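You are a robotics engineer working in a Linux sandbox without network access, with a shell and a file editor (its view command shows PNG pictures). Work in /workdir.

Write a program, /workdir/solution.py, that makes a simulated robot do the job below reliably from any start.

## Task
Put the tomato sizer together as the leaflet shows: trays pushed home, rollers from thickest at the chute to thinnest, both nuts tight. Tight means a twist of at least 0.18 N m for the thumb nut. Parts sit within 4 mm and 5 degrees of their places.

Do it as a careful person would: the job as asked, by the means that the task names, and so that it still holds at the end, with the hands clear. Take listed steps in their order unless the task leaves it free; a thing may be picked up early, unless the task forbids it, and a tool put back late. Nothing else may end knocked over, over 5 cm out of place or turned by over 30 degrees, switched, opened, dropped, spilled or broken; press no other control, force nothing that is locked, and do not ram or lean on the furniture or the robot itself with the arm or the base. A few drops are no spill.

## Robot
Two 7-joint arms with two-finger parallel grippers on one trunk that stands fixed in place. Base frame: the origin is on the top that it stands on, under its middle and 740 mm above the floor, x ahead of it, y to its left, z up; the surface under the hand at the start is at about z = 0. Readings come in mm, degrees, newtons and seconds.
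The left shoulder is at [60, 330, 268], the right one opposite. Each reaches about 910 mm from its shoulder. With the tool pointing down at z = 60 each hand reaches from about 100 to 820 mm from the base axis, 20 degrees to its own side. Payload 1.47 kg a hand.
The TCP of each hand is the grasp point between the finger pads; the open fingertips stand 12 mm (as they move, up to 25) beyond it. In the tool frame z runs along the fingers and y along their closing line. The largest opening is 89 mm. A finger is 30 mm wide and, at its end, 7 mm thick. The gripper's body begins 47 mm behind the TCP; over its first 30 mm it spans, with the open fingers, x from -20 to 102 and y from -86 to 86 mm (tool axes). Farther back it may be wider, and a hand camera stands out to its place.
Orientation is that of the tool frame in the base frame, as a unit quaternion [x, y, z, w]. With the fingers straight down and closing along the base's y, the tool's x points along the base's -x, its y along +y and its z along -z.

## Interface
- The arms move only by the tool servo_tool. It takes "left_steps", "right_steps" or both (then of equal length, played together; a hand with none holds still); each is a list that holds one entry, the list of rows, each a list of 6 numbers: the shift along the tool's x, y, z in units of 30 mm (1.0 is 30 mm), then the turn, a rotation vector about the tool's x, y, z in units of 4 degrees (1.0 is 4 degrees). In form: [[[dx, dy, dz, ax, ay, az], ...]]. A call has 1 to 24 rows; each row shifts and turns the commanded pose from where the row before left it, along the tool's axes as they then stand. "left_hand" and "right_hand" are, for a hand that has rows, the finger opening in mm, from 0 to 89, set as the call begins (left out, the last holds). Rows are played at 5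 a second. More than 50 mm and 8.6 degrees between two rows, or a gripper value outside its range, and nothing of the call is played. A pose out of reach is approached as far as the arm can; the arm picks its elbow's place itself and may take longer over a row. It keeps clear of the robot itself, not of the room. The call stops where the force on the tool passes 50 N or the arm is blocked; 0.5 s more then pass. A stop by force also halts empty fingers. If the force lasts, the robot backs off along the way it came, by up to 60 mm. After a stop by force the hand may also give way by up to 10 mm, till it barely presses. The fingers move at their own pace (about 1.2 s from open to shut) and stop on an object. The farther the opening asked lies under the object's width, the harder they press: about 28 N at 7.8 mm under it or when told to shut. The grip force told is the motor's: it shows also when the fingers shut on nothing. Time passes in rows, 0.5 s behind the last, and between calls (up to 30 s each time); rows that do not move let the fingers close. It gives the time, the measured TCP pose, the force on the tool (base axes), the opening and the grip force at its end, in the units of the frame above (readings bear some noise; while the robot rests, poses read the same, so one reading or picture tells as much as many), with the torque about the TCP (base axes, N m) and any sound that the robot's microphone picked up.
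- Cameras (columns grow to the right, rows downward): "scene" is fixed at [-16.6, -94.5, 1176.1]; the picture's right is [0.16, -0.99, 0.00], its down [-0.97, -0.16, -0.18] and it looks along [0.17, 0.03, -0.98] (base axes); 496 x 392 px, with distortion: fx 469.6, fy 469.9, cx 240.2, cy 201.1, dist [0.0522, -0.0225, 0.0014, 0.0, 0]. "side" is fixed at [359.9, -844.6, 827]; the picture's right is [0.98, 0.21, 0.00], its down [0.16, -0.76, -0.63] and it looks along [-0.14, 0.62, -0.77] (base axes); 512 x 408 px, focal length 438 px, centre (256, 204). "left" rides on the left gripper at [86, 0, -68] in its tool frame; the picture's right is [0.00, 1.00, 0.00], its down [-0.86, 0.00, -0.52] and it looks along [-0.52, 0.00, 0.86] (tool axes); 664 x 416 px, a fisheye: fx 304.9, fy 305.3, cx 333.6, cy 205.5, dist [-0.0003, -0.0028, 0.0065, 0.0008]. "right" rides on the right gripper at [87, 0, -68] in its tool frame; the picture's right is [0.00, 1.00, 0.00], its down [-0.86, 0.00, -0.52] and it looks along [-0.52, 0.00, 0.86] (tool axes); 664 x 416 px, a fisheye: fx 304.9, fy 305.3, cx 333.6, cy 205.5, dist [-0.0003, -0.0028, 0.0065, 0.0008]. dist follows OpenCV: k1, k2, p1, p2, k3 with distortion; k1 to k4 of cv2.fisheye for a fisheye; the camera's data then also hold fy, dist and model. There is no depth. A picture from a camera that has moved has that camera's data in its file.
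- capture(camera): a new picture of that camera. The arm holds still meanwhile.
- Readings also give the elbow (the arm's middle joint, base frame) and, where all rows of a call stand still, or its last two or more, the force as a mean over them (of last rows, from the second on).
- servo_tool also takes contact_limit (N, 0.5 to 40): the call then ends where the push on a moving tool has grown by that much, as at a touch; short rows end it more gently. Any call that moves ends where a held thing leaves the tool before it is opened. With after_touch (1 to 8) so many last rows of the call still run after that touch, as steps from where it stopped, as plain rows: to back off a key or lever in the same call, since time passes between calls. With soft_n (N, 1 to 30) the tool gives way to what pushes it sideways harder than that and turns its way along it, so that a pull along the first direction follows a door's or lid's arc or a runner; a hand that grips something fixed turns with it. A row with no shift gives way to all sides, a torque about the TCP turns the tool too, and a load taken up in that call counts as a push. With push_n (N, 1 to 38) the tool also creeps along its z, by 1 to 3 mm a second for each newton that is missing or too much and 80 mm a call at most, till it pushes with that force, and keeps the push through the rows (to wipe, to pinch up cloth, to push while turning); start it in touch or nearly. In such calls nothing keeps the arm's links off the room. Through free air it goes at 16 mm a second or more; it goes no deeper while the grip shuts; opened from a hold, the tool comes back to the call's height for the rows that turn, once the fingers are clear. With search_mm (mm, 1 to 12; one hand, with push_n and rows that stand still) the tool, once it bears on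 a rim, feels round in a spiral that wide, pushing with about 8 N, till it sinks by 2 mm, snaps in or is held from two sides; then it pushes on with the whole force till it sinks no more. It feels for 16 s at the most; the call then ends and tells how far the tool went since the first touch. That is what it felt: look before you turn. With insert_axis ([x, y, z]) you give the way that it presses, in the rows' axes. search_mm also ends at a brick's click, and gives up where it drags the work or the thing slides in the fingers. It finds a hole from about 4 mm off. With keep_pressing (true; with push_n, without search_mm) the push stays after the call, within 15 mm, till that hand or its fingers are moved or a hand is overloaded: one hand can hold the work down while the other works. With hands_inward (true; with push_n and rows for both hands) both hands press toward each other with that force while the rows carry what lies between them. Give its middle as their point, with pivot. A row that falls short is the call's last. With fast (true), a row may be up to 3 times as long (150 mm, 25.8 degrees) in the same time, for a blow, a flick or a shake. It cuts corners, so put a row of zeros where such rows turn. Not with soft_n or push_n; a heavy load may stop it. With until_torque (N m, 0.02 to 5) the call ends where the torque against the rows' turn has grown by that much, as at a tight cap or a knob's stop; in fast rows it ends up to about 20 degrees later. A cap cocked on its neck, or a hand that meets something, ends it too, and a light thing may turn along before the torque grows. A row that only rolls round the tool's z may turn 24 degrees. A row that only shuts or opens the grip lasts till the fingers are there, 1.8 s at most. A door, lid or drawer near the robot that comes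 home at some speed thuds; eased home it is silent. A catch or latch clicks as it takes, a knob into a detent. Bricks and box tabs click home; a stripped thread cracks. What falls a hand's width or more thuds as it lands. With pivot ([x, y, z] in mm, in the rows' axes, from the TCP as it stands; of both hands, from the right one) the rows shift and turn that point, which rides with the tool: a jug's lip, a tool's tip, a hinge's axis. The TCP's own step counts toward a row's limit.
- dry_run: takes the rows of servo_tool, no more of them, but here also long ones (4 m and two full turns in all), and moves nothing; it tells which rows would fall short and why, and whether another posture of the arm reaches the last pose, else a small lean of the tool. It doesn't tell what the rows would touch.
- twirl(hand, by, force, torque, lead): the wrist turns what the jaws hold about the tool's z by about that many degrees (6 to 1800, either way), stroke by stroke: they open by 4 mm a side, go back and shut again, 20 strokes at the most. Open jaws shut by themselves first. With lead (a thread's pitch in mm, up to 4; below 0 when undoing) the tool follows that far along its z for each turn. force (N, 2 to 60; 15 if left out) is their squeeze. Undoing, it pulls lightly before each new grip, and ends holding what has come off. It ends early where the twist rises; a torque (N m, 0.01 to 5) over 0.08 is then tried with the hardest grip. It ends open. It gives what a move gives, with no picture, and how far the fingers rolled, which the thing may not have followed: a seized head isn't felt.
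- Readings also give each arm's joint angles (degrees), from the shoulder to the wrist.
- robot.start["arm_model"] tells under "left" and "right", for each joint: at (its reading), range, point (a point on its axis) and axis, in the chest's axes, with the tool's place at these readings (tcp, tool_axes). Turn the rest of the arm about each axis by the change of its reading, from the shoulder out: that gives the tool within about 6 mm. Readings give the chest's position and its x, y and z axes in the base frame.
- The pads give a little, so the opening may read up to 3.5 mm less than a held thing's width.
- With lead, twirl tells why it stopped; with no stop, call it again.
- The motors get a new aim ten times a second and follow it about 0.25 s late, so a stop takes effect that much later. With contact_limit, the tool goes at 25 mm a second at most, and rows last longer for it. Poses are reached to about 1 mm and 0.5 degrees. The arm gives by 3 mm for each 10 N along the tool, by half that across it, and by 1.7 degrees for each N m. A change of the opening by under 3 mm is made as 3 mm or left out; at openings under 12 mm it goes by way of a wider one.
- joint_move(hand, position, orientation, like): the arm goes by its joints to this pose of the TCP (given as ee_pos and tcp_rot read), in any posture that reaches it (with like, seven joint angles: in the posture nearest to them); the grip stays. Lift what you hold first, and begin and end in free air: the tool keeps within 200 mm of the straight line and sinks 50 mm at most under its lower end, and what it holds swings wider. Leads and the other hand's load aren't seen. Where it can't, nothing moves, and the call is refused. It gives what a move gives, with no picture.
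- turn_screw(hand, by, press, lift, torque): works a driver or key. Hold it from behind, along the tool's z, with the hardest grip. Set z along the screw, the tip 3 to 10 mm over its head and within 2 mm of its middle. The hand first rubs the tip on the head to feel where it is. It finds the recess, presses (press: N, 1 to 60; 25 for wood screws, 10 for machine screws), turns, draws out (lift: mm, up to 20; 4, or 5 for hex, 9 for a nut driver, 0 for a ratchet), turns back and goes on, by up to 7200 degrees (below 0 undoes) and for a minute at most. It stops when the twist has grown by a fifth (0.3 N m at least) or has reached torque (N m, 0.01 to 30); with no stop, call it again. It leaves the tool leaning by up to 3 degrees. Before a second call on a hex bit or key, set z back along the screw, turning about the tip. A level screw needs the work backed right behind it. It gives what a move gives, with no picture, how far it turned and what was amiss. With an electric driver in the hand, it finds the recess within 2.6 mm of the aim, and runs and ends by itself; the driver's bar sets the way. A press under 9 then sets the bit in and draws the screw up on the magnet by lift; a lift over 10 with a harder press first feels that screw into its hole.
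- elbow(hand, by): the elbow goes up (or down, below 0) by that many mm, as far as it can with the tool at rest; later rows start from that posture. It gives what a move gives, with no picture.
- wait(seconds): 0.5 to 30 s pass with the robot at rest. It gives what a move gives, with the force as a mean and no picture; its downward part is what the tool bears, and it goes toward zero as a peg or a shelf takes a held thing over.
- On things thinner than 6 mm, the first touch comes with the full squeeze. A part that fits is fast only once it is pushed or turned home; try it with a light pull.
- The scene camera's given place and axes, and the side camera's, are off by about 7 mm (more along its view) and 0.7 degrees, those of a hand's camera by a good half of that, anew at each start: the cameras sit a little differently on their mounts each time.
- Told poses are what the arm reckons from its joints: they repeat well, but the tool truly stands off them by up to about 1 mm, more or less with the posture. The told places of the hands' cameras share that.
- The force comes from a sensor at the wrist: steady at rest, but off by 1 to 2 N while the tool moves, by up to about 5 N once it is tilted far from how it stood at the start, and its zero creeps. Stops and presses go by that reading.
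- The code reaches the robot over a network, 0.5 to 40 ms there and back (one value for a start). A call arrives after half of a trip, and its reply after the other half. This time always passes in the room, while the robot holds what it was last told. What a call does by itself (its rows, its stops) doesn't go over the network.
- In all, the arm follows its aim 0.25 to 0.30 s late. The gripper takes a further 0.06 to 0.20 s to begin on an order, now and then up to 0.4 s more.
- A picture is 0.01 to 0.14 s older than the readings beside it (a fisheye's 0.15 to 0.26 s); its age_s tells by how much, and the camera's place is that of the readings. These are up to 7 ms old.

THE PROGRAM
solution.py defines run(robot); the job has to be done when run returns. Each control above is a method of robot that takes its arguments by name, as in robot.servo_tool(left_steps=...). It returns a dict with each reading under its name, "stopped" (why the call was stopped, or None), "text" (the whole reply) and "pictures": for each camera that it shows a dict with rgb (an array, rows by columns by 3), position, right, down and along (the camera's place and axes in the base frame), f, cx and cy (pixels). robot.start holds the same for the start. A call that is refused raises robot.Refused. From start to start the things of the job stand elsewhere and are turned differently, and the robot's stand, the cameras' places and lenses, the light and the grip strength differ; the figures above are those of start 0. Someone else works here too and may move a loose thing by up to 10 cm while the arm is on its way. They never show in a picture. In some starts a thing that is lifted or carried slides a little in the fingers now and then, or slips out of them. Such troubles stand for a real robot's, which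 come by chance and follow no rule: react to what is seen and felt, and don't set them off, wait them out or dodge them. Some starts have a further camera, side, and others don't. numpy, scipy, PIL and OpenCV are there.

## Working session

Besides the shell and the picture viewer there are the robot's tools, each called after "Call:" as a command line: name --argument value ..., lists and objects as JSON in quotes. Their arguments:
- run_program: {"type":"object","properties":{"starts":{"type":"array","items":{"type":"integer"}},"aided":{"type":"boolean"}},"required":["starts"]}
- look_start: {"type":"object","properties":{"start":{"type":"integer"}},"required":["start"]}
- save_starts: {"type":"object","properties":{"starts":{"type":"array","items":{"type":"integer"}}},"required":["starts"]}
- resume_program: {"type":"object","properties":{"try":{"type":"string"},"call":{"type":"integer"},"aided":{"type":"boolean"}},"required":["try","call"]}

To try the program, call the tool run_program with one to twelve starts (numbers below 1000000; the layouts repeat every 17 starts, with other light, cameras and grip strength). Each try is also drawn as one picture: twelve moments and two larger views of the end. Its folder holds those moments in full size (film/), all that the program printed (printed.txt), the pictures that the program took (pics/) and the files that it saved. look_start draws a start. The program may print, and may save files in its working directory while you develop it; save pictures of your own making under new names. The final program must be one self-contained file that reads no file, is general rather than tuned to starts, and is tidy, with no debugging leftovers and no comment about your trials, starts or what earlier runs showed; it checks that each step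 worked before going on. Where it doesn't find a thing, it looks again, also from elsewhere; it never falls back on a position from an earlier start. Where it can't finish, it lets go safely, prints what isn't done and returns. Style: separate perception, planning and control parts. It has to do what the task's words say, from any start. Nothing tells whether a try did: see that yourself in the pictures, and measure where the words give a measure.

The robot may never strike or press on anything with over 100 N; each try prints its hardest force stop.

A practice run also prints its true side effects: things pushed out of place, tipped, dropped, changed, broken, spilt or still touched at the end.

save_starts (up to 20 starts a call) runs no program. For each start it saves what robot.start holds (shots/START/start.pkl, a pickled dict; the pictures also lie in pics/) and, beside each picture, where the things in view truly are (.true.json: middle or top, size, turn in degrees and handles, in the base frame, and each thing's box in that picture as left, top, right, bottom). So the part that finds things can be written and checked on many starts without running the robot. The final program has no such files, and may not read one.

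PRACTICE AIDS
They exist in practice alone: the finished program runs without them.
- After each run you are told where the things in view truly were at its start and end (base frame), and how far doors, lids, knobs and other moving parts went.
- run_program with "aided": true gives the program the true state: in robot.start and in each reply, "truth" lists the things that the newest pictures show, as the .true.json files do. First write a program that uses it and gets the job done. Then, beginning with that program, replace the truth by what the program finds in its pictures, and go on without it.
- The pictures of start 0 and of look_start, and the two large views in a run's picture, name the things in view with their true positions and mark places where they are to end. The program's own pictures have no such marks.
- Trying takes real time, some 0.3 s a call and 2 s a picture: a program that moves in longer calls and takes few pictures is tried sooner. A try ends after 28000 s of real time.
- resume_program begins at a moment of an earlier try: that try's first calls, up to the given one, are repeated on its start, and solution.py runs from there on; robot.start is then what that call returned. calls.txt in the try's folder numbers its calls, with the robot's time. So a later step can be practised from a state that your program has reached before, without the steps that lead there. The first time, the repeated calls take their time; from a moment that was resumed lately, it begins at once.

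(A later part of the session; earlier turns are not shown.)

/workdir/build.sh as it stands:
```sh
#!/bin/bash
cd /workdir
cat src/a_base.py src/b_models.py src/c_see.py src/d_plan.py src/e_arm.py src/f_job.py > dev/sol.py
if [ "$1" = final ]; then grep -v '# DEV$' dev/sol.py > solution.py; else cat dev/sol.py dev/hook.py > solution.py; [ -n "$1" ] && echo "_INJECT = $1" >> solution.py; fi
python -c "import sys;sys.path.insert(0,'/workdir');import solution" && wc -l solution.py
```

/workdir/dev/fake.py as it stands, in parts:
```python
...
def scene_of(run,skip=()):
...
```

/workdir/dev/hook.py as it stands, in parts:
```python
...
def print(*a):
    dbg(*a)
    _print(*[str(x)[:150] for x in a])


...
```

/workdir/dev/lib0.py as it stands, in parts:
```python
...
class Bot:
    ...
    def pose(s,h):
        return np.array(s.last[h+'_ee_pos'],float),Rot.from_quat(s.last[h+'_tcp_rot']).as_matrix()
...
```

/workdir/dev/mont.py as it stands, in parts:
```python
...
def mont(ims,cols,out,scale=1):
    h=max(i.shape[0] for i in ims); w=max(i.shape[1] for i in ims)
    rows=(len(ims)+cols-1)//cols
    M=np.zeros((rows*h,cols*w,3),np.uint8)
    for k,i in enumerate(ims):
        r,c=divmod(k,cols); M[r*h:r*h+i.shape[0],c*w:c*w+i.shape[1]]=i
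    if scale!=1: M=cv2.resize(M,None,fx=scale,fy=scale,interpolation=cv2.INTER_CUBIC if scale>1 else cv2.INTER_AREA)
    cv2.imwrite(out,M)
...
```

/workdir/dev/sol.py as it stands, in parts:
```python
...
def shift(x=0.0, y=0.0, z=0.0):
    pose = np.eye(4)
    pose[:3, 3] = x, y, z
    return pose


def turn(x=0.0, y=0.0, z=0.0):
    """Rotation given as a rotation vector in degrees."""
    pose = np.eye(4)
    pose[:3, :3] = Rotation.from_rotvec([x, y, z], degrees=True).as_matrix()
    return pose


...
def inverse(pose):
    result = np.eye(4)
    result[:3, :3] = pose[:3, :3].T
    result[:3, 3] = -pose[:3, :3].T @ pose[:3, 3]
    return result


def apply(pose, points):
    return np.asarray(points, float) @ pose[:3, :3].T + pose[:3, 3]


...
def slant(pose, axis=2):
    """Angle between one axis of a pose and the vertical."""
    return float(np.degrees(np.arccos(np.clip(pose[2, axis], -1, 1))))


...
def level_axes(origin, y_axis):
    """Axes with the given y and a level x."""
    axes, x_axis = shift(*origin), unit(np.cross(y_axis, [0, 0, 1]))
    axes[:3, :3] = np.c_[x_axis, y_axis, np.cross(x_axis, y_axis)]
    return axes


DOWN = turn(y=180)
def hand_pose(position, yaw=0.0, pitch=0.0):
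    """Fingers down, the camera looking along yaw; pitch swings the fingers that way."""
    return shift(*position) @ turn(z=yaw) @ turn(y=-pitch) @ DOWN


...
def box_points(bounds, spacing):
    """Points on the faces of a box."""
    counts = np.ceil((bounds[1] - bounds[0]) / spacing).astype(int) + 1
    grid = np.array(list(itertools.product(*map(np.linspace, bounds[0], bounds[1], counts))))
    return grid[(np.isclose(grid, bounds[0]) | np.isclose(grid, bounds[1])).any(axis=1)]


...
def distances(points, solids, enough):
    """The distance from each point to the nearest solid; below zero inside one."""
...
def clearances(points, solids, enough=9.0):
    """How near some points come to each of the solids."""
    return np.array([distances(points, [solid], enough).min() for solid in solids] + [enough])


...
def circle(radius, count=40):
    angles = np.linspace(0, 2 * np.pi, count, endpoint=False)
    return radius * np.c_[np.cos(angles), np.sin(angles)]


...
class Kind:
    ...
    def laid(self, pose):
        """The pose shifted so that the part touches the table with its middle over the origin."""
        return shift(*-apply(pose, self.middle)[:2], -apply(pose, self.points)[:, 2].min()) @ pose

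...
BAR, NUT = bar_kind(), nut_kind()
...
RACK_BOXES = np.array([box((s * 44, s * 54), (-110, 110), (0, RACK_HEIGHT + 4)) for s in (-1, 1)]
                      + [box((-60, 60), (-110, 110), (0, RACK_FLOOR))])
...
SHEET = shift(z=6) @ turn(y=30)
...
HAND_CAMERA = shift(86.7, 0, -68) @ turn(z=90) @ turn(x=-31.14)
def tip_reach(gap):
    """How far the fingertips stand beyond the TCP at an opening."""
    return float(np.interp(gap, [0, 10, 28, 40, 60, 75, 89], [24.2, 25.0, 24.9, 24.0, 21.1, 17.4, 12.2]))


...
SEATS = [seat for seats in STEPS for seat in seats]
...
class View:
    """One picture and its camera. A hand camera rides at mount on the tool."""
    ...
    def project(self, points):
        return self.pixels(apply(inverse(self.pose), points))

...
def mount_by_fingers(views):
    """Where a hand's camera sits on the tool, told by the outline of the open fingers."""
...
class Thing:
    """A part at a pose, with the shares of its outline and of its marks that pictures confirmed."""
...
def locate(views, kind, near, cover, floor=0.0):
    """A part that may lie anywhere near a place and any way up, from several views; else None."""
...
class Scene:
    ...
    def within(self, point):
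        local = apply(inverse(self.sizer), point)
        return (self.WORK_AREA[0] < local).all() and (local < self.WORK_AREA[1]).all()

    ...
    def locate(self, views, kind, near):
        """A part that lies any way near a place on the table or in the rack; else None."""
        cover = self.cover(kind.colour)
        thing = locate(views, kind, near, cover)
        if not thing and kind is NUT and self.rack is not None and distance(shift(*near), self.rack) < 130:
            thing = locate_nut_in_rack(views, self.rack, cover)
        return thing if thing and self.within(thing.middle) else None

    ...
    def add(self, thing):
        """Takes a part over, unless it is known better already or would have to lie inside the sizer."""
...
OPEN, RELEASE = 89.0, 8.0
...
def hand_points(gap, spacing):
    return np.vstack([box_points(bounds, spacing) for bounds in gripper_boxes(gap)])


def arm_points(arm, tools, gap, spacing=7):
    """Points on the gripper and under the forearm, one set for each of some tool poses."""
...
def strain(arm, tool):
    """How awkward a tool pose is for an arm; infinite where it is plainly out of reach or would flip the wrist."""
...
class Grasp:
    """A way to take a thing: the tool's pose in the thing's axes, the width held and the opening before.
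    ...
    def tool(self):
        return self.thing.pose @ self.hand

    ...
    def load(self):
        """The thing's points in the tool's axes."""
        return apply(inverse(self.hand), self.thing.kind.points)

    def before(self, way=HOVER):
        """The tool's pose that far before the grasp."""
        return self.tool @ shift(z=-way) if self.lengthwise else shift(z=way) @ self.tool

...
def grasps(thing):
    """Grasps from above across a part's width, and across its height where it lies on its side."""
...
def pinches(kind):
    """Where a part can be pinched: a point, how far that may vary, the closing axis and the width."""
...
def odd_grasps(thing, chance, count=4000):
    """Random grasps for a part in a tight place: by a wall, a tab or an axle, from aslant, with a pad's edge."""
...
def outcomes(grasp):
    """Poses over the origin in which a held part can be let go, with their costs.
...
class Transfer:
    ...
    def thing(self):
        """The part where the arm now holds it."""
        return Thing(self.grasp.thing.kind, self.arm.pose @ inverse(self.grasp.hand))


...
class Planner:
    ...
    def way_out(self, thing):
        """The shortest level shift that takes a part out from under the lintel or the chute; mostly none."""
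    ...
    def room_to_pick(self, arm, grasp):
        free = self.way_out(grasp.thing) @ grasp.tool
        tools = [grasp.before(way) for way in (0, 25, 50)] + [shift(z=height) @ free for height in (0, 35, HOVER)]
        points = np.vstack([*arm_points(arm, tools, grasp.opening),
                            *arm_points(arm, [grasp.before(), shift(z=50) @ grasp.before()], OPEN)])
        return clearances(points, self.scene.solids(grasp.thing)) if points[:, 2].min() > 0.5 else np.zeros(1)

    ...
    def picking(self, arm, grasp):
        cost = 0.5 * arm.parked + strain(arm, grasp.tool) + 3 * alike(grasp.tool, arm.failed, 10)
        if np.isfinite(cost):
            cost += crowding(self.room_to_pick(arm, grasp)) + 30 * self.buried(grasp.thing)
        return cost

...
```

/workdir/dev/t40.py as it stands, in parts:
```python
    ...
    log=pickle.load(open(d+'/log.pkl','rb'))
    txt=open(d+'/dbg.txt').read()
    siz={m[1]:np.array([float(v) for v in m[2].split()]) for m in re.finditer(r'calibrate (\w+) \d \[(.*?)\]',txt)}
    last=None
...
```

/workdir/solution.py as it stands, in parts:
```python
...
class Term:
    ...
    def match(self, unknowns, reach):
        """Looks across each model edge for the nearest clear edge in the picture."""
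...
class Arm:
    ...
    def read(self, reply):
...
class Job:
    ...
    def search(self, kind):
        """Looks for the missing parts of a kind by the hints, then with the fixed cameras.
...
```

```bash
cd /workdir; ./build.sh >/dev/null; ./build.sh final; cd dev; cat > t42.py <<'E'
from fake import *
import json
np.set_printoptions(precision=1,suppress=True,linewidth=200)
def view_of(run,n,side='left'):
    p=json.load(open(f'../runs/{run}/pics/{n}_{side}.json'));p['rgb']=cv2.imread(f'../runs/{run}/pics/{n}_{side}.png')[...,::-1].copy()
    cam=View(p).pose;tool=cam@inverse(HAND_CAMERA)
    v=View(p,tool,88.8,HAND_CAMERA);return v
def case73():
    job=scene_of('032_start5');S=job.scene
    S.sizer=shift(400,45);S.rack=shift(269,342)@turn(z=25);S.leaflet=shift(606,23)@shift(-96)@SHEET
    for a in job.arms: a.sizer=S.sizer
    S.loose=[];S.fitted={s:Thing(s.kind,S.sizer@s.home) for s in SEATS[:10]}
    V=[view_of('036_start73',n) for n in (586,590,595)]
    m=mount_by_fingers(V);V=[View(v.picture,v.tool,v.gap,m) for v in V]
    t=S.locate(V,NUT,np.array([349,248,0.]));S.add(t)
    return job,t,V
if __name__=='__main__':
    job,t,V=case73();S=job.scene
    print(t.middle,t.pose[:3,2],t.lowest,'in rack axes',apply(inverse(S.rack),t.middle),(inverse(S.rack)@t.pose)[:3,2])
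    for G,name in ((list(grasps(t)),'usual'),(list(odd_grasps(t,np.random.default_rng(0))),'odd')):
        solids=S.solids(t)
        R=np.array([clearances(apply(g.tool,hand_points(round(g.opening),7)),solids) for g in G])
        print(name,len(G),'roomy',(R.min(axis=1)>1).sum(),'blocked by',(R<1).sum(axis=0)[:6])
        for g,r in zip(G,R):
            if r.min()>1:
                print('  ',g.width,g.opening,round(slant(g.tool@DOWN)),r.min().round(1),[(a.side,round(strain(a,g.tool),1),round(job.planner.room_to_pick(a,g).min(),1)) for a in job.arms],[round(c) for c,_ in outcomes(g)])
    ims=[]
    for v in V:
        im=np.ascontiguousarray(bgr(v))
        for q in v.project(apply(S.rack,np.vstack([box_points(b,400) for b in RACK_BOXES]))): cv2.circle(im,tuple(q.round().astype(int).tolist()),2,(0,0,255),-1)
        ims.append(im)
    mont(ims,2,'/workdir/v/m1.png')
E
python t42.py 2>&1 | cut -c1-220 | head -50
```

```text
2313 solution.py
  locate thumb nut 3 233 [366.8 179.1  37.5] [370.7 174.5  31.1] 121 15.2 0.23 0.45 1.0 [0.9, 0.6, 0.57] [(0.41, 121), (0.39, 65), (0.37, 54), (0.35, 133)]
  locate thumb nut 3 155 [326.7 115.4  10.2] [324.9 117.3  13.5] 90 -0.0 0.35 0.22 1.0 [0.76, 0.83, 0.81] [(0.52, 90), (0.47, 90), (0.41, 90), (0.35, 90)]
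  locate thumb nut 3 148 [350.  248.9  14.7] [349.  247.2  15.4] 91 1.7 0.96 0.48 1.0 [0.9, 0.81, 0.57] [(1.15, 91), (1.1, 90), (1.01, 90), (0.6, 45)]
[349.  247.2  15.4] [-0.9 -0.4 -0. ] 1.7331833026382526 in rack axes [  32.5 -119.7   15.4] [-1.  0. -0.]
usual 176 roomy 0 blocked by [  0 162   0   0 169   4]
odd 3544 roomy 0 blocked by [   0 3027    0    0 3192  178]
```

View /workdir/v/m1.png

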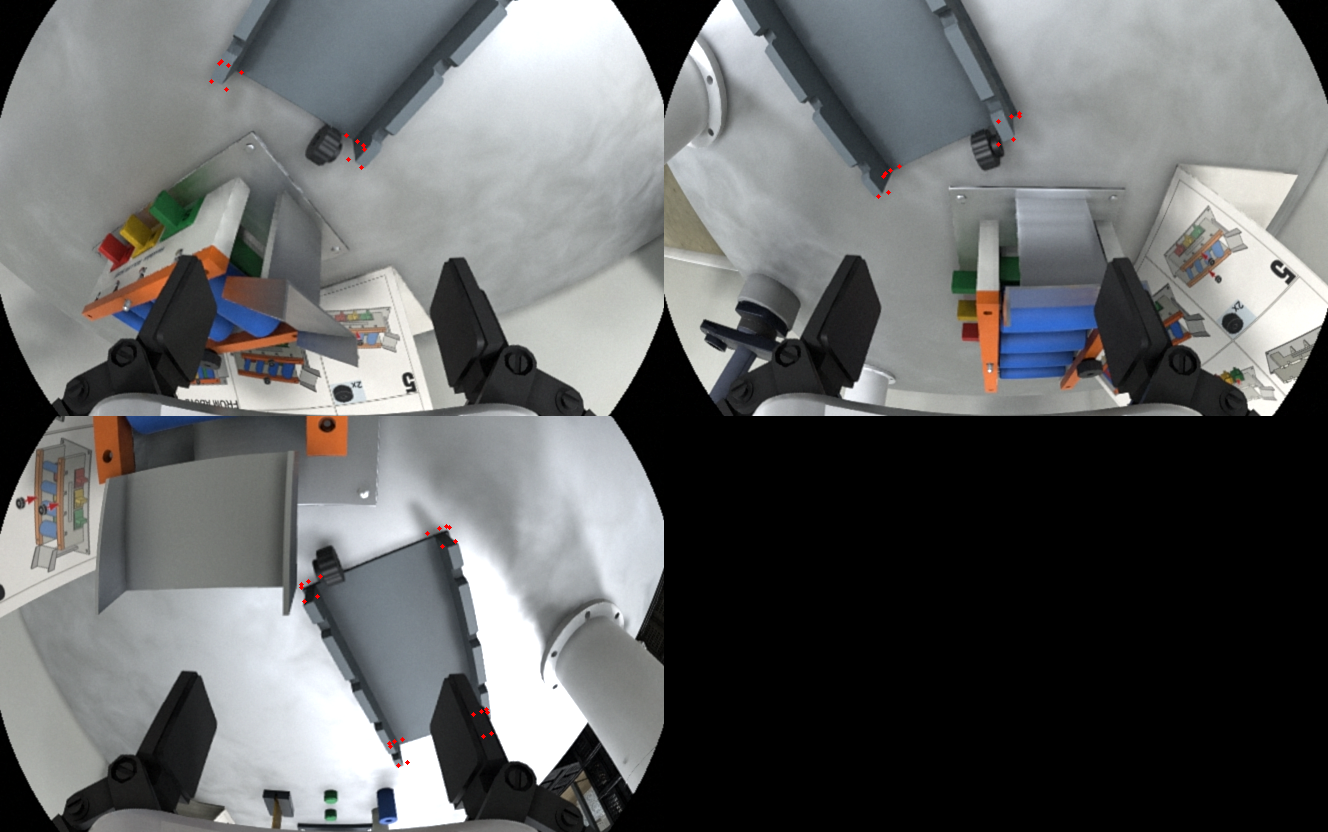

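```bash
cd /workdir/dev; cat > t43.py <<'E'
import glob,re,numpy as np
for d in sorted(glob.glob('../runs/0[23]*')):
    try: L=open(d+'/dbg.txt').read().split('\n')
    except: continue
    inj='_INJECT = {"' in open(d+'/solution.py').read()
    m=[re.search(r'calibrate \w+ \d \[(.*?)\]',l) for l in L];m=[x for x in m if x]
    if not m: continue
    S=np.array(m[0][1].split(),float)[:3]
    for i,l in enumerate(L):
        if 'LOST at' in l:
            at=re.search(r'at \[(.*?)\]',l)[1]
            nxt=[x for x in L[i+1:i+25] if x.startswith('  locate')]
            good=[x for x in nxt if float(re.search(r'\] \d+ \S+ (\S+)',x[x.rfind('[',0,x.find('] [',x.find('] [')+1) if False else len(x)):] if False else x)[1])>0.5] if nxt else []
            if good:
                x=good[0];v=re.findall(r'\[(.*?)\]',x);p=np.array(v[1].split(),float)-S
                print(d[8:],'inj' if inj else 'nat',x.split()[1:3],'at',np.array(at.split(),float).round().astype(int),'->',p.round().astype(int),re.search(r'\] (\d+) ',x)[1])
            else: print(d[8:],'inj' if inj else 'nat','at',at,'-> ?')
E
python t43.py | grep -v "tray" | cut -c1-120
```

```text
Traceback (most recent call last):
  File "/workdir/dev/t43.py", line 15, in <module>
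    x=good[0];v=re.findall(r'\[(.*?)\]',x);p=np.array(v[1].split(),float)-S
                                             ~~~~~~~~^^^^^^^^^^^^^^^^^^^^
ValueError: could not convert string to float: '(0.76,'
```

```bash
cd /workdir/dev; cat > t43.py <<'E'
import glob,re,numpy as np
for d in sorted(glob.glob('../runs/0[23]*')):
    try: L=open(d+'/dbg.txt').read().split('\n')
    except: continue
    inj='_INJECT = {"' in open(d+'/solution.py').read()
    m=[re.search(r'calibrate \w+ \d \[(.*?)\]',l) for l in L];m=[x for x in m if x]
    if not m: continue
    S=np.array(m[0][1].split(),float)[:3]
    for i,l in enumerate(L):
        if 'LOST at' in l:
            at=np.array(re.search(r'at \[(.*?)\]',l)[1].split(),float).round().astype(int)
            for x in L[i+1:i+25]:
                g=re.match(r'  locate (\w+ \w+) \d+ \d+ \[.*?\] \[(.*?)\] (\d+) \S+ (\S+)',x)
                if g and float(g[4])>.6:
                    if 'tray' not in g[1]: print(d[8:],'inj' if inj else 'nat',g[1],at,'->',(np.array(g[2].split(),float)-S).round().astype(int),g[3])
                    break
            else: print(d[8:],'inj' if inj else 'nat',at,'-> ?')
E
python t43.py | cut -c1-120
```

```text
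020_start5 inj [ -17 -209  170] -> ?
020_start5 inj [  1  85 154] -> ?
021_start14 inj thickest roller [-50 123 190] -> [-279   42   20] 0
021_start14 inj keeper bar [  60 -151  174] -> [  16 -197    6] 0
021_start14 inj keeper bar [ 187 -351   49] -> [ 188 -349    6] 0
021_start14 inj [ 94 241 149] -> ?
021_start14 inj thumb nut [ 58  52 200] -> [10 -3 64] 99
021_start14 inj thumb nut [ 39 281 200] -> [-39 118  35] 86
021_start2 inj thickest roller [-126  165  188] -> [-111  162   42] 35
021_start2 inj keeper bar [ 72 -94 173] -> [ 86 -66   6] 0
021_start5 inj [ -17 -209  170] -> ?
021_start5 inj thickest roller [-29 217 189] -> [-30 192  20] 0
021_start8 inj thickest roller [-31 250 189] -> [-57 312  38] 21
021_start8 inj keeper bar [ 127 -153  324] -> [ 91 -96   6] 0
021_start8 inj keeper bar [  66 -202  199] -> [  78 -240    6] 0
021_start8 inj thumb nut [ 64  27 146] -> [117  38   8] 180
021_start8 inj thumb nut [124 240 149] -> [ 32 293   8] 180
021_start8 inj thumb nut [158 279 198] -> [160 321   8] 0
022_start2 inj keeper bar [ -18 -360   66] -> [ -82 -361    8] 90
022_start2 inj keeper bar [ -80 -366   90] -> [ -79 -366    8] 90
025_start2 inj keeper bar [ -17 -360   67] -> [ -79 -360    8] 90
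027_start38 nat keeper bar [  27 -288  198] -> [  24 -302    6] 0
027_start39 nat keeper bar [ -45 -437  172] -> [ -54 -442    8] 90
027_start40 nat keeper bar [  93 -257   49] -> [  94 -258    6] 0
028_start0 inj thick roller [ 36 402 190] -> [ 47 379  35] 30
028_start0 inj thick roller [161 400 140] -> [156 402  17] 0
028_start0 inj keeper bar [  64 -204  198] -> [  57 -240   19] 9
028_start0 inj keeper bar [  94 -176  248] -> [  24 -209    8] 90
028_start0 inj thumb nut [127 284 125] -> [ 66 184  16] 131
028_start0 inj thumb nut [ 78 277 167] -> [ 48 400   9] 180
028_start10 inj thickest roller [-188  295  151] -> [-192  295   30] 1
028_start10 inj thick roller [-63 301 190] -> [-59 293  17] 0
028_start10 inj keeper bar [  70 -272  172] -> [  64 -268    8] 90
028_start10 inj keeper bar [ 106 -278  173] -> [ 105 -277    6] 0
028_start10 inj thumb nut [100 223 199] -> [95 89  8] 180
028_start12 inj [-158  380  189] -> ?
028_start6 inj thickest roller [-79 219 188] -> [-36 183  21] 4
029_start10 inj thin roller [-79 258 189] -> [-177  287   34] 23
029_start10 inj keeper bar [ 102 -312   89] -> [ 101 -314    6] 0
029_start10 inj thumb nut [ 77 194 174] -> [ 96 -13   8] 180
029_start10 inj thumb nut [118 205 149] -> [ 96 -13   8] 180
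029_start10 inj thumb nut [  17 -270   95] -> [ -15 -298    8] 180
029_start10 inj thumb nut [   2 -268  149] -> [  87 -202    8] 0
029_start10 inj thumb nut [150 406  98] -> [147 369   8] 0
029_start10 inj thumb nut [113 188 175] -> [132 236   8] 0
029_start14 inj thumb nut [ 82 309 124] -> [-26 370  10] 43
029_start14 inj thumb nut [-60 345 132] -> [-122  171    8] 180
029_start14 inj thumb nut [ 41 273 199] -> [90 -7  8] 180
029_start14 inj thumb nut [  8 359  95] -> [-56 371   8] 180
029_start14 inj thumb nut [ 14 357 102] -> [ 96 370  13] 90
029_start3 inj thumb nut [ 98 309 174] -> [ 58 218  15] 119
029_start3 inj thumb nut [110 314 170] -> [ 44 242   8] 0
029_start3 inj thumb nut [ 87 215 173] -> [ 96 174   8] 180
029_start3 inj thumb nut [ 44 242 132] -> [ 17 193   8] 180
029_start8 inj thumb nut [ 54 441 149] -> [ 24 356  13] 90
029_start8 inj thumb nut [159 266 174] -> [  0 325  22] 55
029_start8 inj thumb nut [-200  158  124] -> [-173  -94   13] 90
029_start8 inj thumb nut [119 362  97] -> [107 426   8] 180
030_start1 inj thickest roller [-171  304  151] -> [-170  303   30] 0
030_start1 inj keeper bar [  30 -238  199] -> [  29 -233    8] 90
030_start1 inj thumb nut [ 38 272 133] -> [116 199   8] 180
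030_start12 inj [-182 -193  170] -> ?
030_start12 inj thickest roller [-141  308  152] -> [-138  310   30] 1
030_start12 inj keeper bar [ 130 -221  176] -> [ 123 -230    6] 0
030_start12 inj thumb nut [167 345 133] -> [183 349  14] 90
030_start12 inj [ 24 221 199] -> ?
030_start14 inj thickest roller [-215  174  188] -> [-219  171   34] 5
030_start14 inj [  51 -198  199] -> ?
030_start3 inj thickest roller [-140  290  189] -> [-164  316   38] 23
030_start3 inj keeper bar [  27 -264  174] -> [  20 -288    6] 0
030_start3 inj thumb nut [ 93 331 148] -> [204 214   8] 180
030_start3 inj thumb nut [ 41 280 199] -> [189 196  14] 159
030_start6 inj thick roller [-88 374 188] -> [-151  384   20] 1
030_start6 inj keeper bar [  37 -337  172] -> [  40 -334    5] 0
030_start6 inj thumb nut [ 46 315 148] -> [-16 154  52] 109
030_start6 inj thumb nut [ 59 225 200] -> [ 73 439  13] 90
030_start8 inj thickest roller [-63 300 188] -> [-67 306  34] 4
030_start8 inj keeper bar [  40 -243  173] -> [  69 -321   16] 8
030_start8 inj keeper bar [  22 -247  172] -> [  17 -293    6] 0
031_start50 nat keeper bar [ -12 -342   49] -> [ -11 -341    6] 0
031_start50 nat keeper bar [   1 -312  173] -> [  -6 -339    6] 0
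031_start55 nat keeper bar [ 213 -380  238] -> [ 244 -407    6] 0
032_start12 inj thumb nut [-169  373  105] -> [-202  414   13] 180
032_start12 inj thumb nut [-162  378  116] -> [-164  360   13] 0
032_start13 inj thumb nut [-26 362  76] -> [-39 366  15] 42
032_start13 inj thumb nut [ -7 339  74] -> [-12 316  18] 90
032_start13 inj thumb nut [120 423  62] -> [118 440   8] 0
032_start5 inj thumb nut [-170  358   86] -> [ 16 115  58] 90
032_start5 inj thumb nut [-98 246  61] -> [-100  257   13] 0
032_start7 inj keeper bar [  61 -225  175] -> [  46 -275    6] 0
032_start7 inj thumb nut [-141  234  116] -> [-120  198   14] 175
032_start7 inj thumb nut [-149  308   92] -> [ 25 106  25] 20
032_start9 inj [-172  284   65] -> ?
032_start9 inj [-179  270   96] -> ?
033_start16 inj thumb nut [-89 336  73] -> [  5 517  36] 96
033_start16 inj thumb nut [-54 386  70] -> [-51 400  13] 0
033_start5 inj thumb nut [-170  358   86] -> [-172  358   14] 0
033_start5 inj thumb nut [-98 246  62] -> [-97 266  16] 41
033_start7 inj thinnest roller [-155  333  114] -> [-159  332   30] 0
033_start7 inj keeper bar [ 112 -330  239] -> [ 114 -331    6] 0
033_start7 inj thumb nut [-142  234  116] -> [-116  129    8] 180
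033_start7 inj thumb nut [-148  308   91] -> [-144  299   13] 0
033_start9 inj thick roller [-180  393  126] -> [-185  392   30] 0
033_start9 inj thumb nut [-60 297  96] -> [-24 255   8] 180
033_start9 inj thumb nut [-180  272   95] -> [-171  247   18] 90
033_start9 inj thumb nut [105 309 100] -> [105 309   8] 0
034_start0 inj thickest roller [-57 355  72] -> [-63 357  31] 1
034_start0 inj [ 46 380 189] -> ?
034_start10 inj thickest roller [-133  322  187] -> [-26 516  20] 0
034_start10 inj thin roller [-150  255  189] -> [-164  253   34] 25
034_start10 inj keeper bar [ 102 -313  135] -> [ 101 -310    8] 90
034_start10 inj thumb nut [114 293 148] -> [ 86 215   8] 0
034_start10 inj thumb nut [ 67 251 137] -> [103 194  13] 90
034_start11 inj thickest roller [-172  176  150] -> [-174  177   37] 0
034_start11 inj thickest roller [-171  177  145] -> [-174  178   38] 0
034_start11 inj keeper bar [ 126 -271  174] -> [ 120 -312    5] 0
034_start11 inj keeper bar [ 120 -311   99] -> [ 119 -311    5] 0
034_start11 inj thumb nut [ 19 373 136] -> [-130   96   13] 90
034_start11 inj thumb nut [ 76 204 173] -> [ -2 359  13] 90
034_start11 inj thumb nut [ -1 239  90] -> [  1 240   8] 0
034_start15 inj thick roller [-54 281 186] -> [ 71 242  17] 0
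034_start15 inj thin roller [-37  88 189] -> [-28 105  96] 7
034_start15 inj keeper bar [  74 -266  247] -> [-119 -360    6] 0
034_start15 inj thumb nut [139 287 173] -> [331 369   8] 180
034_start2 inj thickest roller [-178  196  151] -> [-184  197   30] 0
034_start2 inj thick roller [-20 256 188] -> [-49 246  17] 0
034_start2 inj keeper bar [  34 -159  173] -> [  18 -150   60] 83
034_start2 inj thumb nut [158 277 224] -> [207 257   9] 180
034_start2 inj thumb nut [142 133 274] -> [-154  432   14] 90
034_start4 inj thick roller [-97 294 190] -> [-112  309   37] 33
034_start4 inj thin roller [-192  146  165] -> [-180  134   14] 0
034_start4 inj keeper bar [  29 -282  198] -> [  57 -268    6] 0
035_start64 nat thickest roller [-18 335 114] -> [-18 334  30] 0
035_start66 nat thin roller [-69 163 189] -> [-59 152  16] 2
```

```bash
cd /workdir/dev; cat > t44.py <<'E'
# dead spots for a nut lying on the table (or on the plate / rack floor)
from fake import *
import multiprocessing as mp, pickle
sol.dbg=lambda *a:None
LAY={5:((400,45),(269,342,25),(606,23,0)),8:((400,-5),(334,324,5),(624,-2,-2)),11:((350,-55),(186,148,-19),(546,11,-2)),16:((350,-105),(247,231,-30),(567,-126,1))}
def make(k):
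    job=scene_of('032_start5');S=job.scene;s,r,l=LAY[k]
    S.sizer=shift(*s);S.rack=shift(*r[:2])@turn(z=r[2]);S.leaflet=shift(*l[:2])@turn(z=l[2])@shift(-96)@SHEET
    for a in job.arms: a.sizer=S.sizer
    S.loose=[];S.fitted={s:Thing(s.kind,S.sizer@s.home) for s in SEATS[:9]}
    return job
def sample(job,g):
    S=job.scene
    while True:
        o=g.integers(3);R=turn(z=g.uniform(0,360))@turn(x=(0,180,90)[o])
        p=S.sizer@shift(*g.normal((20,250),(100,110)))@NUT.laid(R)
        for z in (0,4,5):
            t=Thing(NUT,shift(z=z+.01)@p)
            if clearances(t.points,S.solids()+S.columns).min()>-.2: break
        else: continue
        if S.within(t.middle): return t,o
JOBS={}
def one(seed):
    g=np.random.default_rng(seed);k=list(LAY)[seed%4]
    job=JOBS.get(k) or JOBS.setdefault(k,make(k));S=job.scene;S.loose=[];t,o=sample(job,g);S.loose=[t];P=job.planner
    def ok(G):
        solids=S.solids(t)
        for gr in sorted(G,key=lambda x:x.cost):
            if distances(apply(gr.tool,hand_points(round(gr.opening),7)),solids,2).min()>1 and list(outcomes(gr)) and any(np.isfinite(P.picking(a,gr)) for a in job.arms): return True
    r=1 if ok(grasps(t)) else 2 if ok(odd_grasps(t,g)) else 0
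    return seed,k,o,apply(inverse(S.sizer),t.middle),apply(inverse(S.rack),t.middle),r,t.pose
if __name__=='__main__':
    R=list(mp.Pool(2).imap(one,range(600),8));pickle.dump(R,open('dead.pkl','wb'))
    print(collections.Counter(r[5] for r in R))
    for r in R:
        if not r[5]: print(r[0],r[1],r[2],r[3].round().astype(int).tolist(),r[4][:2].round().astype(int).tolist(),end=' | ')
E
time timeout 570 python t44.py
```

```text
Counter({1: 502, 0: 66, 2: 32})
5 8 2 [31, 189, 14] [84, -148] | 18 11 2 [87, 128, 14] [262, 11] | 31 16 1 [81, 143, 9] [256, -75] | 37 8 2 [72, -31, 18] [107, -371] | 49 8 1 [31, 185, 9] [84, -152] | 50 11 2 [87, 97, 14] [272, -18] | 53 8 2 [109, 148, 14] [159, -196] | 78 11 2 [-18, 130, 18] [162, -22] | 96 5 2 [185, 155, 14] [227, -263] | 108 5 0 [271, 212, 9] [329, -247] | 109 8 1 [20, 111, 9] [67, -225] | 128 5 2 [-62, 312, 18] [69, -16] | 135 16 1 [3, 108, 9] [206, -145] | 138 11 1 [-117, 132, 9] [68, -52] | 146 11 2 [-17, 116, 18] [167, -34] | 165 8 1 [27, 165, 9] [78, -171] | 168 5 1 [-15, 174, 9] [53, -161] | 190 11 0 [-37, 157, 9] [135, -2] | 195 16 0 [14, 112, 9] [213, -135] | 207 16 0 [34, 159, 9] [208, -85] | 208 5 2 [-118, 333, 19] [27, 27] | 242 11 2 [49, 146, 18] [220, 15] | 243 16 2 [101, 116, 14] [287, -89] | 247 16 0 [208, 145, 9] [364, -10] | 248 5 0 [192, 112, 9] [215, -304] | 251 16 1 [21, 127, 9] [212, -119] | 254 11 1 [-55, 148, 9] [121, -17] | 258 11 1 [27, 169, 9] [192, 30] | 274 11 1 [-89, 195, 9] [74, 17] | 289 8 1 [-1, 167, 9] [51, -167] | 291 16 0 [219, 115, 9] [389, -31] | 299 16 2 [14, 160, 18] [189, -94] | 313 8 1 [-42, 384, 9] [29, 53] | 330 11 2 [82, 173, 14] [242, 52] | 334 11 1 [-80, 90, 9] [117, -80] | 349 8 0 [31, 127, 9] [79, -210] | 362 11 2 [199, 94, 14] [379, 15] | 369 8 2 [46, 171, 14] [97, -168] | 373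 8 1 [-66, 145, 9] [-16, -183] | 381 8 2 [0, 190, 14] [54, -144] | 384 5 0 [47, 146, 9] [98, -212] | 391 16 0 [-52, 153, 9] [136, -133] | 401 8 1 [111, 141, 9] [160, -203] | 414 11 1 [194, 140, 9] [359, 57] | 422 11 0 [86, 60, 9] [283, -53] | 437 8 0 [205, 123, 9] [252, -229] | 446 11 2 [-110, 128, 14] [75, -54] | 461 8 2 [17, 106, 18] [63, -229] | 463 16 2 [7, 108, 18] [209, -142] | 466 11 0 [195, 214, 9] [336, 128] | 470 11 1 [191, 171, 9] [346, 85] | 479 16 2 [-43, 144, 18] [148, -137] | 484 5 2 [20, 126, 18] [64, -219] | 490 11 1 [4, 182, 9] [166, 34] | 504 5 0 [45, 161, 9] [102, -197] | 506 11 1 [86, 181, 9] [243, 61] | 507 16 0 [205, 170, 9] [350, 10] | 518 11 0 [46, 145, 9] [218, 13] | 519 16 2 [34, 176, 14] [199, -70] | 520 5 0 [40, 164, 9] [99, -193] | 525 8 2 [37, 140, 18] [86, -197] | 535 16 0 [1, 163, 9] [176, -98] | 538 11 1 [-200, 311, 9] [-70, 91] | 549 8 1 [-39, 224, 9] [18, -107] | 555 16 1 [-6, 127, 9] [188, -133] | 564 5 1 [-15, 178, 9] [55, -157] | 
real	8m54.237s
user	16m41.730s
sys	0m0.553s
```

```bash
cd /workdir/dev; cat > t45.py <<'E'
from t44 import *
import t42
R=[r for r in pickle.load(open('dead.pkl','rb')) if not r[5]]
def odd2(thing,chance,count=6000,A=15,rooms=(9,5)):
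    kind,places=thing.kind,pinches(thing.kind);shell=[(thing.pose,kind.boxes)]
    for _ in range(count):
        point,spread,axis,width=places[chance.integers(len(places))]
        point=np.add(point,np.multiply(spread,chance.uniform(-1,1,3)))
        a=A if axis==2 else 12
        spin,lean,aside,past=chance.uniform((-180,-62,-a,1.5),(180,45,a,8))
        closing=turn(z=spin)[:3,axis]*chance.choice((-1,1))
        axes=level_axes(apply(thing.pose,point),thing.pose[:3,:3]@closing)
        tool=axes@hand_pose([0,0,0],0,lean)@shift(aside,0,past-tip_reach(width))
        points=apply(tool,hand_points(round(width+9),7))
        if abs(axes[2,1])<0.55 and points[:,2].min()>1.5 and distances(points,shell,3).min()>2.4:
            for room in rooms: yield Grasp(thing,inverse(thing.pose)@tool,width,width+room,0,True)
def nudge(job,t,g,count=4000):
    solids=job.scene.solids(t);best=None
    ways=[turn(z=h)[:3,0] for h in range(0,360,15)]
    rooms=[distances(t.points+[0,0,5]+np.arange(0,61,10)[:,None,None]*w,solids,40).min(axis=1) for w in ways]
    ways=[w for w,r in zip(ways,rooms) if r.min()>min(r[0],2)-1.5 and r[-1]>r[0]+10]
    for _ in range(count if ways else 0):
        w=ways[g.integers(len(ways))]
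        yaw,lean,z,side=g.uniform((-180,-60,6,-8),(180,35,13,8))
        tool=hand_pose(t.middle*[1,1,0]+[0,0,t.lowest+z]+side*np.cross(w,[0,0,1]),yaw,lean)@shift(z=-24.2)
        P=apply(tool,hand_points(0,7));
        back=next((b for b in range(15,50,3) if distances(P-b*w,[t.solid],3).min()>2.5),None)
        if back is None or P[:,2].min()<1.5: continue
        if distances(np.vstack([P+s*w for s in (-back,-back/2,0,15,30)]),solids,2).min()>1:
            T=[shift(*s*w)@tool for s in (-back,0,30)];T+=[T[0]@shift(z=-d) for d in (25,50,70)]
            if any(max(strain(a,x) for x in T)<20 and clearances(arm_points(a,T,0),solids).min()>1 for a in job.arms): return True
    return False
def two(r):
    if r is None: job,t,_=t42.case73()
    else: job=JOBS.get(r[1]) or JOBS.setdefault(r[1],make(r[1]));t=Thing(NUT,r[6]);job.scene.loose=[t]
    g=np.random.default_rng(1);S=job.scene;P=job.planner;solids=S.solids(t);why=collections.Counter()
    def ok(G):
        for gr in G:
            if distances(apply(gr.tool,hand_points(round(gr.opening),7)),solids,2).min()>1:
                if not list(outcomes(gr)): why['out']+=1
                elif all(np.isinf(strain(a,gr.tool)) for a in job.arms): why['reach']+=1
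                elif any(np.isfinite(P.picking(a,gr)) for a in job.arms): return gr.opening-gr.width
                else: why['way']+=1
        return 0
    return r and (r[0],r[2],r[3].round().astype(int).tolist()),ok(odd2(t,g)),dict(why),nudge(job,t,g)
if __name__=='__main__':
    out=list(mp.Pool(2).imap(two,[None]+R))
    for o in out: print(*o)
    print(sum(o[1]>0 for o in out),sum(o[3] for o in out),sum(o[1]>0 or o[3] for o in out),len(out))
E
time timeout 575 python t45.py
```

```text
real	9m35.009s
user	0m0.644s
sys	0m0.159s
```

```bash
cd /workdir/dev; pkill -f t45.py; sed -i 's/    out=list(mp.Pool(2).imap(two,\[None\]+R))/    out=[]\n    for o in mp.Pool(2).imap(two,[None]+R): out.append(o);print(*o,flush=True)/; /^    for o in out: print/d' t45.py; export OMP_NUM_THREADS=1 OPENBLAS_NUM_THREADS=1; python t45.py > t45.out 2>&1; cat t45.out
```

```text
Still running in the background as job /tmp/bash_jobs.1000/fc1a7d4e19cd (pid 12293).
```

```bash
cd /workdir/dev; cat t45.out; top -bn1 | head -12 | tail -6
```

```text
None 9.0 {} False
(5, np.int64(2), [31, 189, 14]) 0 {'way': 208, 'reach': 2} True
(18, np.int64(2), [87, 128, 14]) 0 {} False
(31, np.int64(1), [81, 143, 9]) 9.0 {'way': 5} False
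(37, np.int64(2), [72, -31, 18]) 5.0 {} False
(49, np.int64(1), [31, 185, 9]) 0 {'way': 14, 'reach': 4} True
(50, np.int64(2), [87, 97, 14]) 0 {} False
(53, np.int64(2), [109, 148, 14]) 9.0 {} False
(78, np.int64(2), [-18, 130, 18]) 0 {} False
(96, np.int64(2), [185, 155, 14]) 0 {} False
(108, np.int64(0), [271, 212, 9]) 5.0 {'way': 2} True
(109, np.int64(1), [20, 111, 9]) 0 {} False
(128, np.int64(2), [-62, 312, 18]) 5.0 {} False
(135, np.int64(1), [3, 108, 9]) 0 {} False
(138, np.int64(1), [-117, 132, 9]) 9.0 {} False
(146, np.int64(2), [-17, 116, 18]) 0 {} False
(165, np.int64(1), [27, 165, 9]) 0 {} True
(168, np.int64(1), [-15, 174, 9]) 0 {'way': 6} False
(190, np.int64(0), [-37, 157, 9]) 0 {'way': 3} False
(195, np.int64(0), [14, 112, 9]) 0 {} False
(207, np.int64(0), [34, 159, 9]) 0 {'way': 1} False
(208, np.int64(2), [-118, 333, 19]) 5.0 {} False
(242, np.int64(2), [49, 146, 18]) 0 {} False
(243, np.int64(2), [101, 116, 14]) 0 {} False
(247, np.int64(0), [208, 145, 9]) 0 {} False
(248, np.int64(0), [192, 112, 9]) 0 {} False
(251, np.int64(1), [21, 127, 9]) 0 {} False
(254, np.int64(1), [-55, 148, 9]) 0 {} False
(258, np.int64(1), [27, 169, 9]) 0 {} True
(274, np.int64(1), [-89, 195, 9]) 9.0 {} False
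(289, np.int64(1), [-1, 167, 9]) 0 {} False
(291, np.int64(0), [219, 115, 9]) 0 {} False
(299, np.int64(2), [14, 160, 18]) 0 {} False
(313, np.int64(1), [-42, 384, 9]) 0 {} False
(330, np.int64(2), [82, 173, 14]) 9.0 {'way': 51} False
(334, np.int64(1), [-80, 90, 9]) 0 {} False
(349, np.int64(0), [31, 127, 9]) 0 {} False
(362, np.int64(2), [199, 94, 14]) 0 {} False
(369, np.int64(2), [46, 171, 14]) 0 {'way': 28} True
(373, np.int64(1), [-66, 145, 9]) 0 {'way': 1} True
(381, np.int64(2), [0, 190, 14]) 0 {'way': 62} True
(384, np.int64(0), [47, 146, 9]) 0 {} False
(391, np.int64(0), [-52, 153, 9]) 0 {} False
(401, np.int64(1), [111, 141, 9]) 9.0 {} False
(414, np.int64(1), [194, 140, 9]) 0 {} False
(422, np.int64(0), [86, 60, 9]) 0 {} False
(437, np.int64(0), [205, 123, 9]) 0 {} False
(446, np.int64(2), [-110, 128, 14]) 0 {} False
(461, np.int64(2), [17, 106, 18]) 0 {} False
(463, np.int64(2), [7, 108, 18]) 0 {} False
(466, np.int64(0), [195, 214, 9]) 0 {} False
(470, np.int64(1), [191, 171, 9]) 0 {} False
  PID USER      PR  NI    VIRT    RES    SHR S  %CPU  %MEM     TIME+ COMMAND
12298 agent     20   0  689700 289084  25280 R 101.2   7.1  20:39.92 python3.13
12299 agent     20   0  603584 265796  14352 R  82.0   6.5  20:43.35 python3.13
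    1 root      10 -10   67828  14708   9900 S   4.8   0.4   4:55.59 process_a+
    2 root      20   0       0      0      0 S   0.0   0.0   0:00.02 kthreadd
    3 root      20   0       0      0      0 S   0.0   0.0   0:00.00 pool_work+
```

```bash
cd /workdir/dev; pkill -f t45.py; cat > t46.py <<'E'
from t45 import *
def why(r):
    job=make(r[1]);t=Thing(NUT,r[6]);S=job.scene;S.loose=[t];P=job.planner;solids=S.solids(t);c=collections.Counter()
    for gr in odd2(t,np.random.default_rng(1),3000):
        if distances(apply(gr.tool,hand_points(round(gr.opening),7)),solids,2).min()>1:
            a=min(job.arms,key=lambda a:strain(a,gr.tool));free=P.way_out(t)@gr.tool
            f=lambda T,gap:int(clearances(arm_points(a,T,gap).reshape(-1,3),solids).min()>1)
            c['in',f([gr.before(w) for w in (0,25,50)],gr.opening),'up',f([shift(z=h)@free for h in (0,35,70)],gr.opening),'open',f([gr.before()],OPEN),'above',f([shift(z=50)@gr.before()],OPEN)]+=1
    return r[0],P.way_out(t)[:3,3],c.most_common(4)
for o in mp.Pool(2).imap(why,[r for r in R if r[0] in (5,49,168,369,381,190)]): print(*o)
E
OMP_NUM_THREADS=1 timeout 400 python t46.py | tr -d "',"
```

```text
5 [0. 5. 0.] [((in 1 up 0 open 1 above 1) 42) ((in 0 up 0 open 0 above 1) 22) ((in 0 up 0 open 0 above 0) 16)]
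49 [ 0. 10.  0.] [((in 1 up 0 open 1 above 1) 6)]
168 [ 0. 25.  0.] [((in 1 up 0 open 1 above 1) 4)]
190 [-25.  -0.  -0.] [((in 1 up 0 open 0 above 0) 2)]
369 [15.  0.  0.] [((in 1 up 0 open 1 above 1) 6)]
381 [0. 5. 0.] [((in 1 up 0 open 1 above 1) 26) ((in 1 up 0 open 0 above 0) 1)]
```

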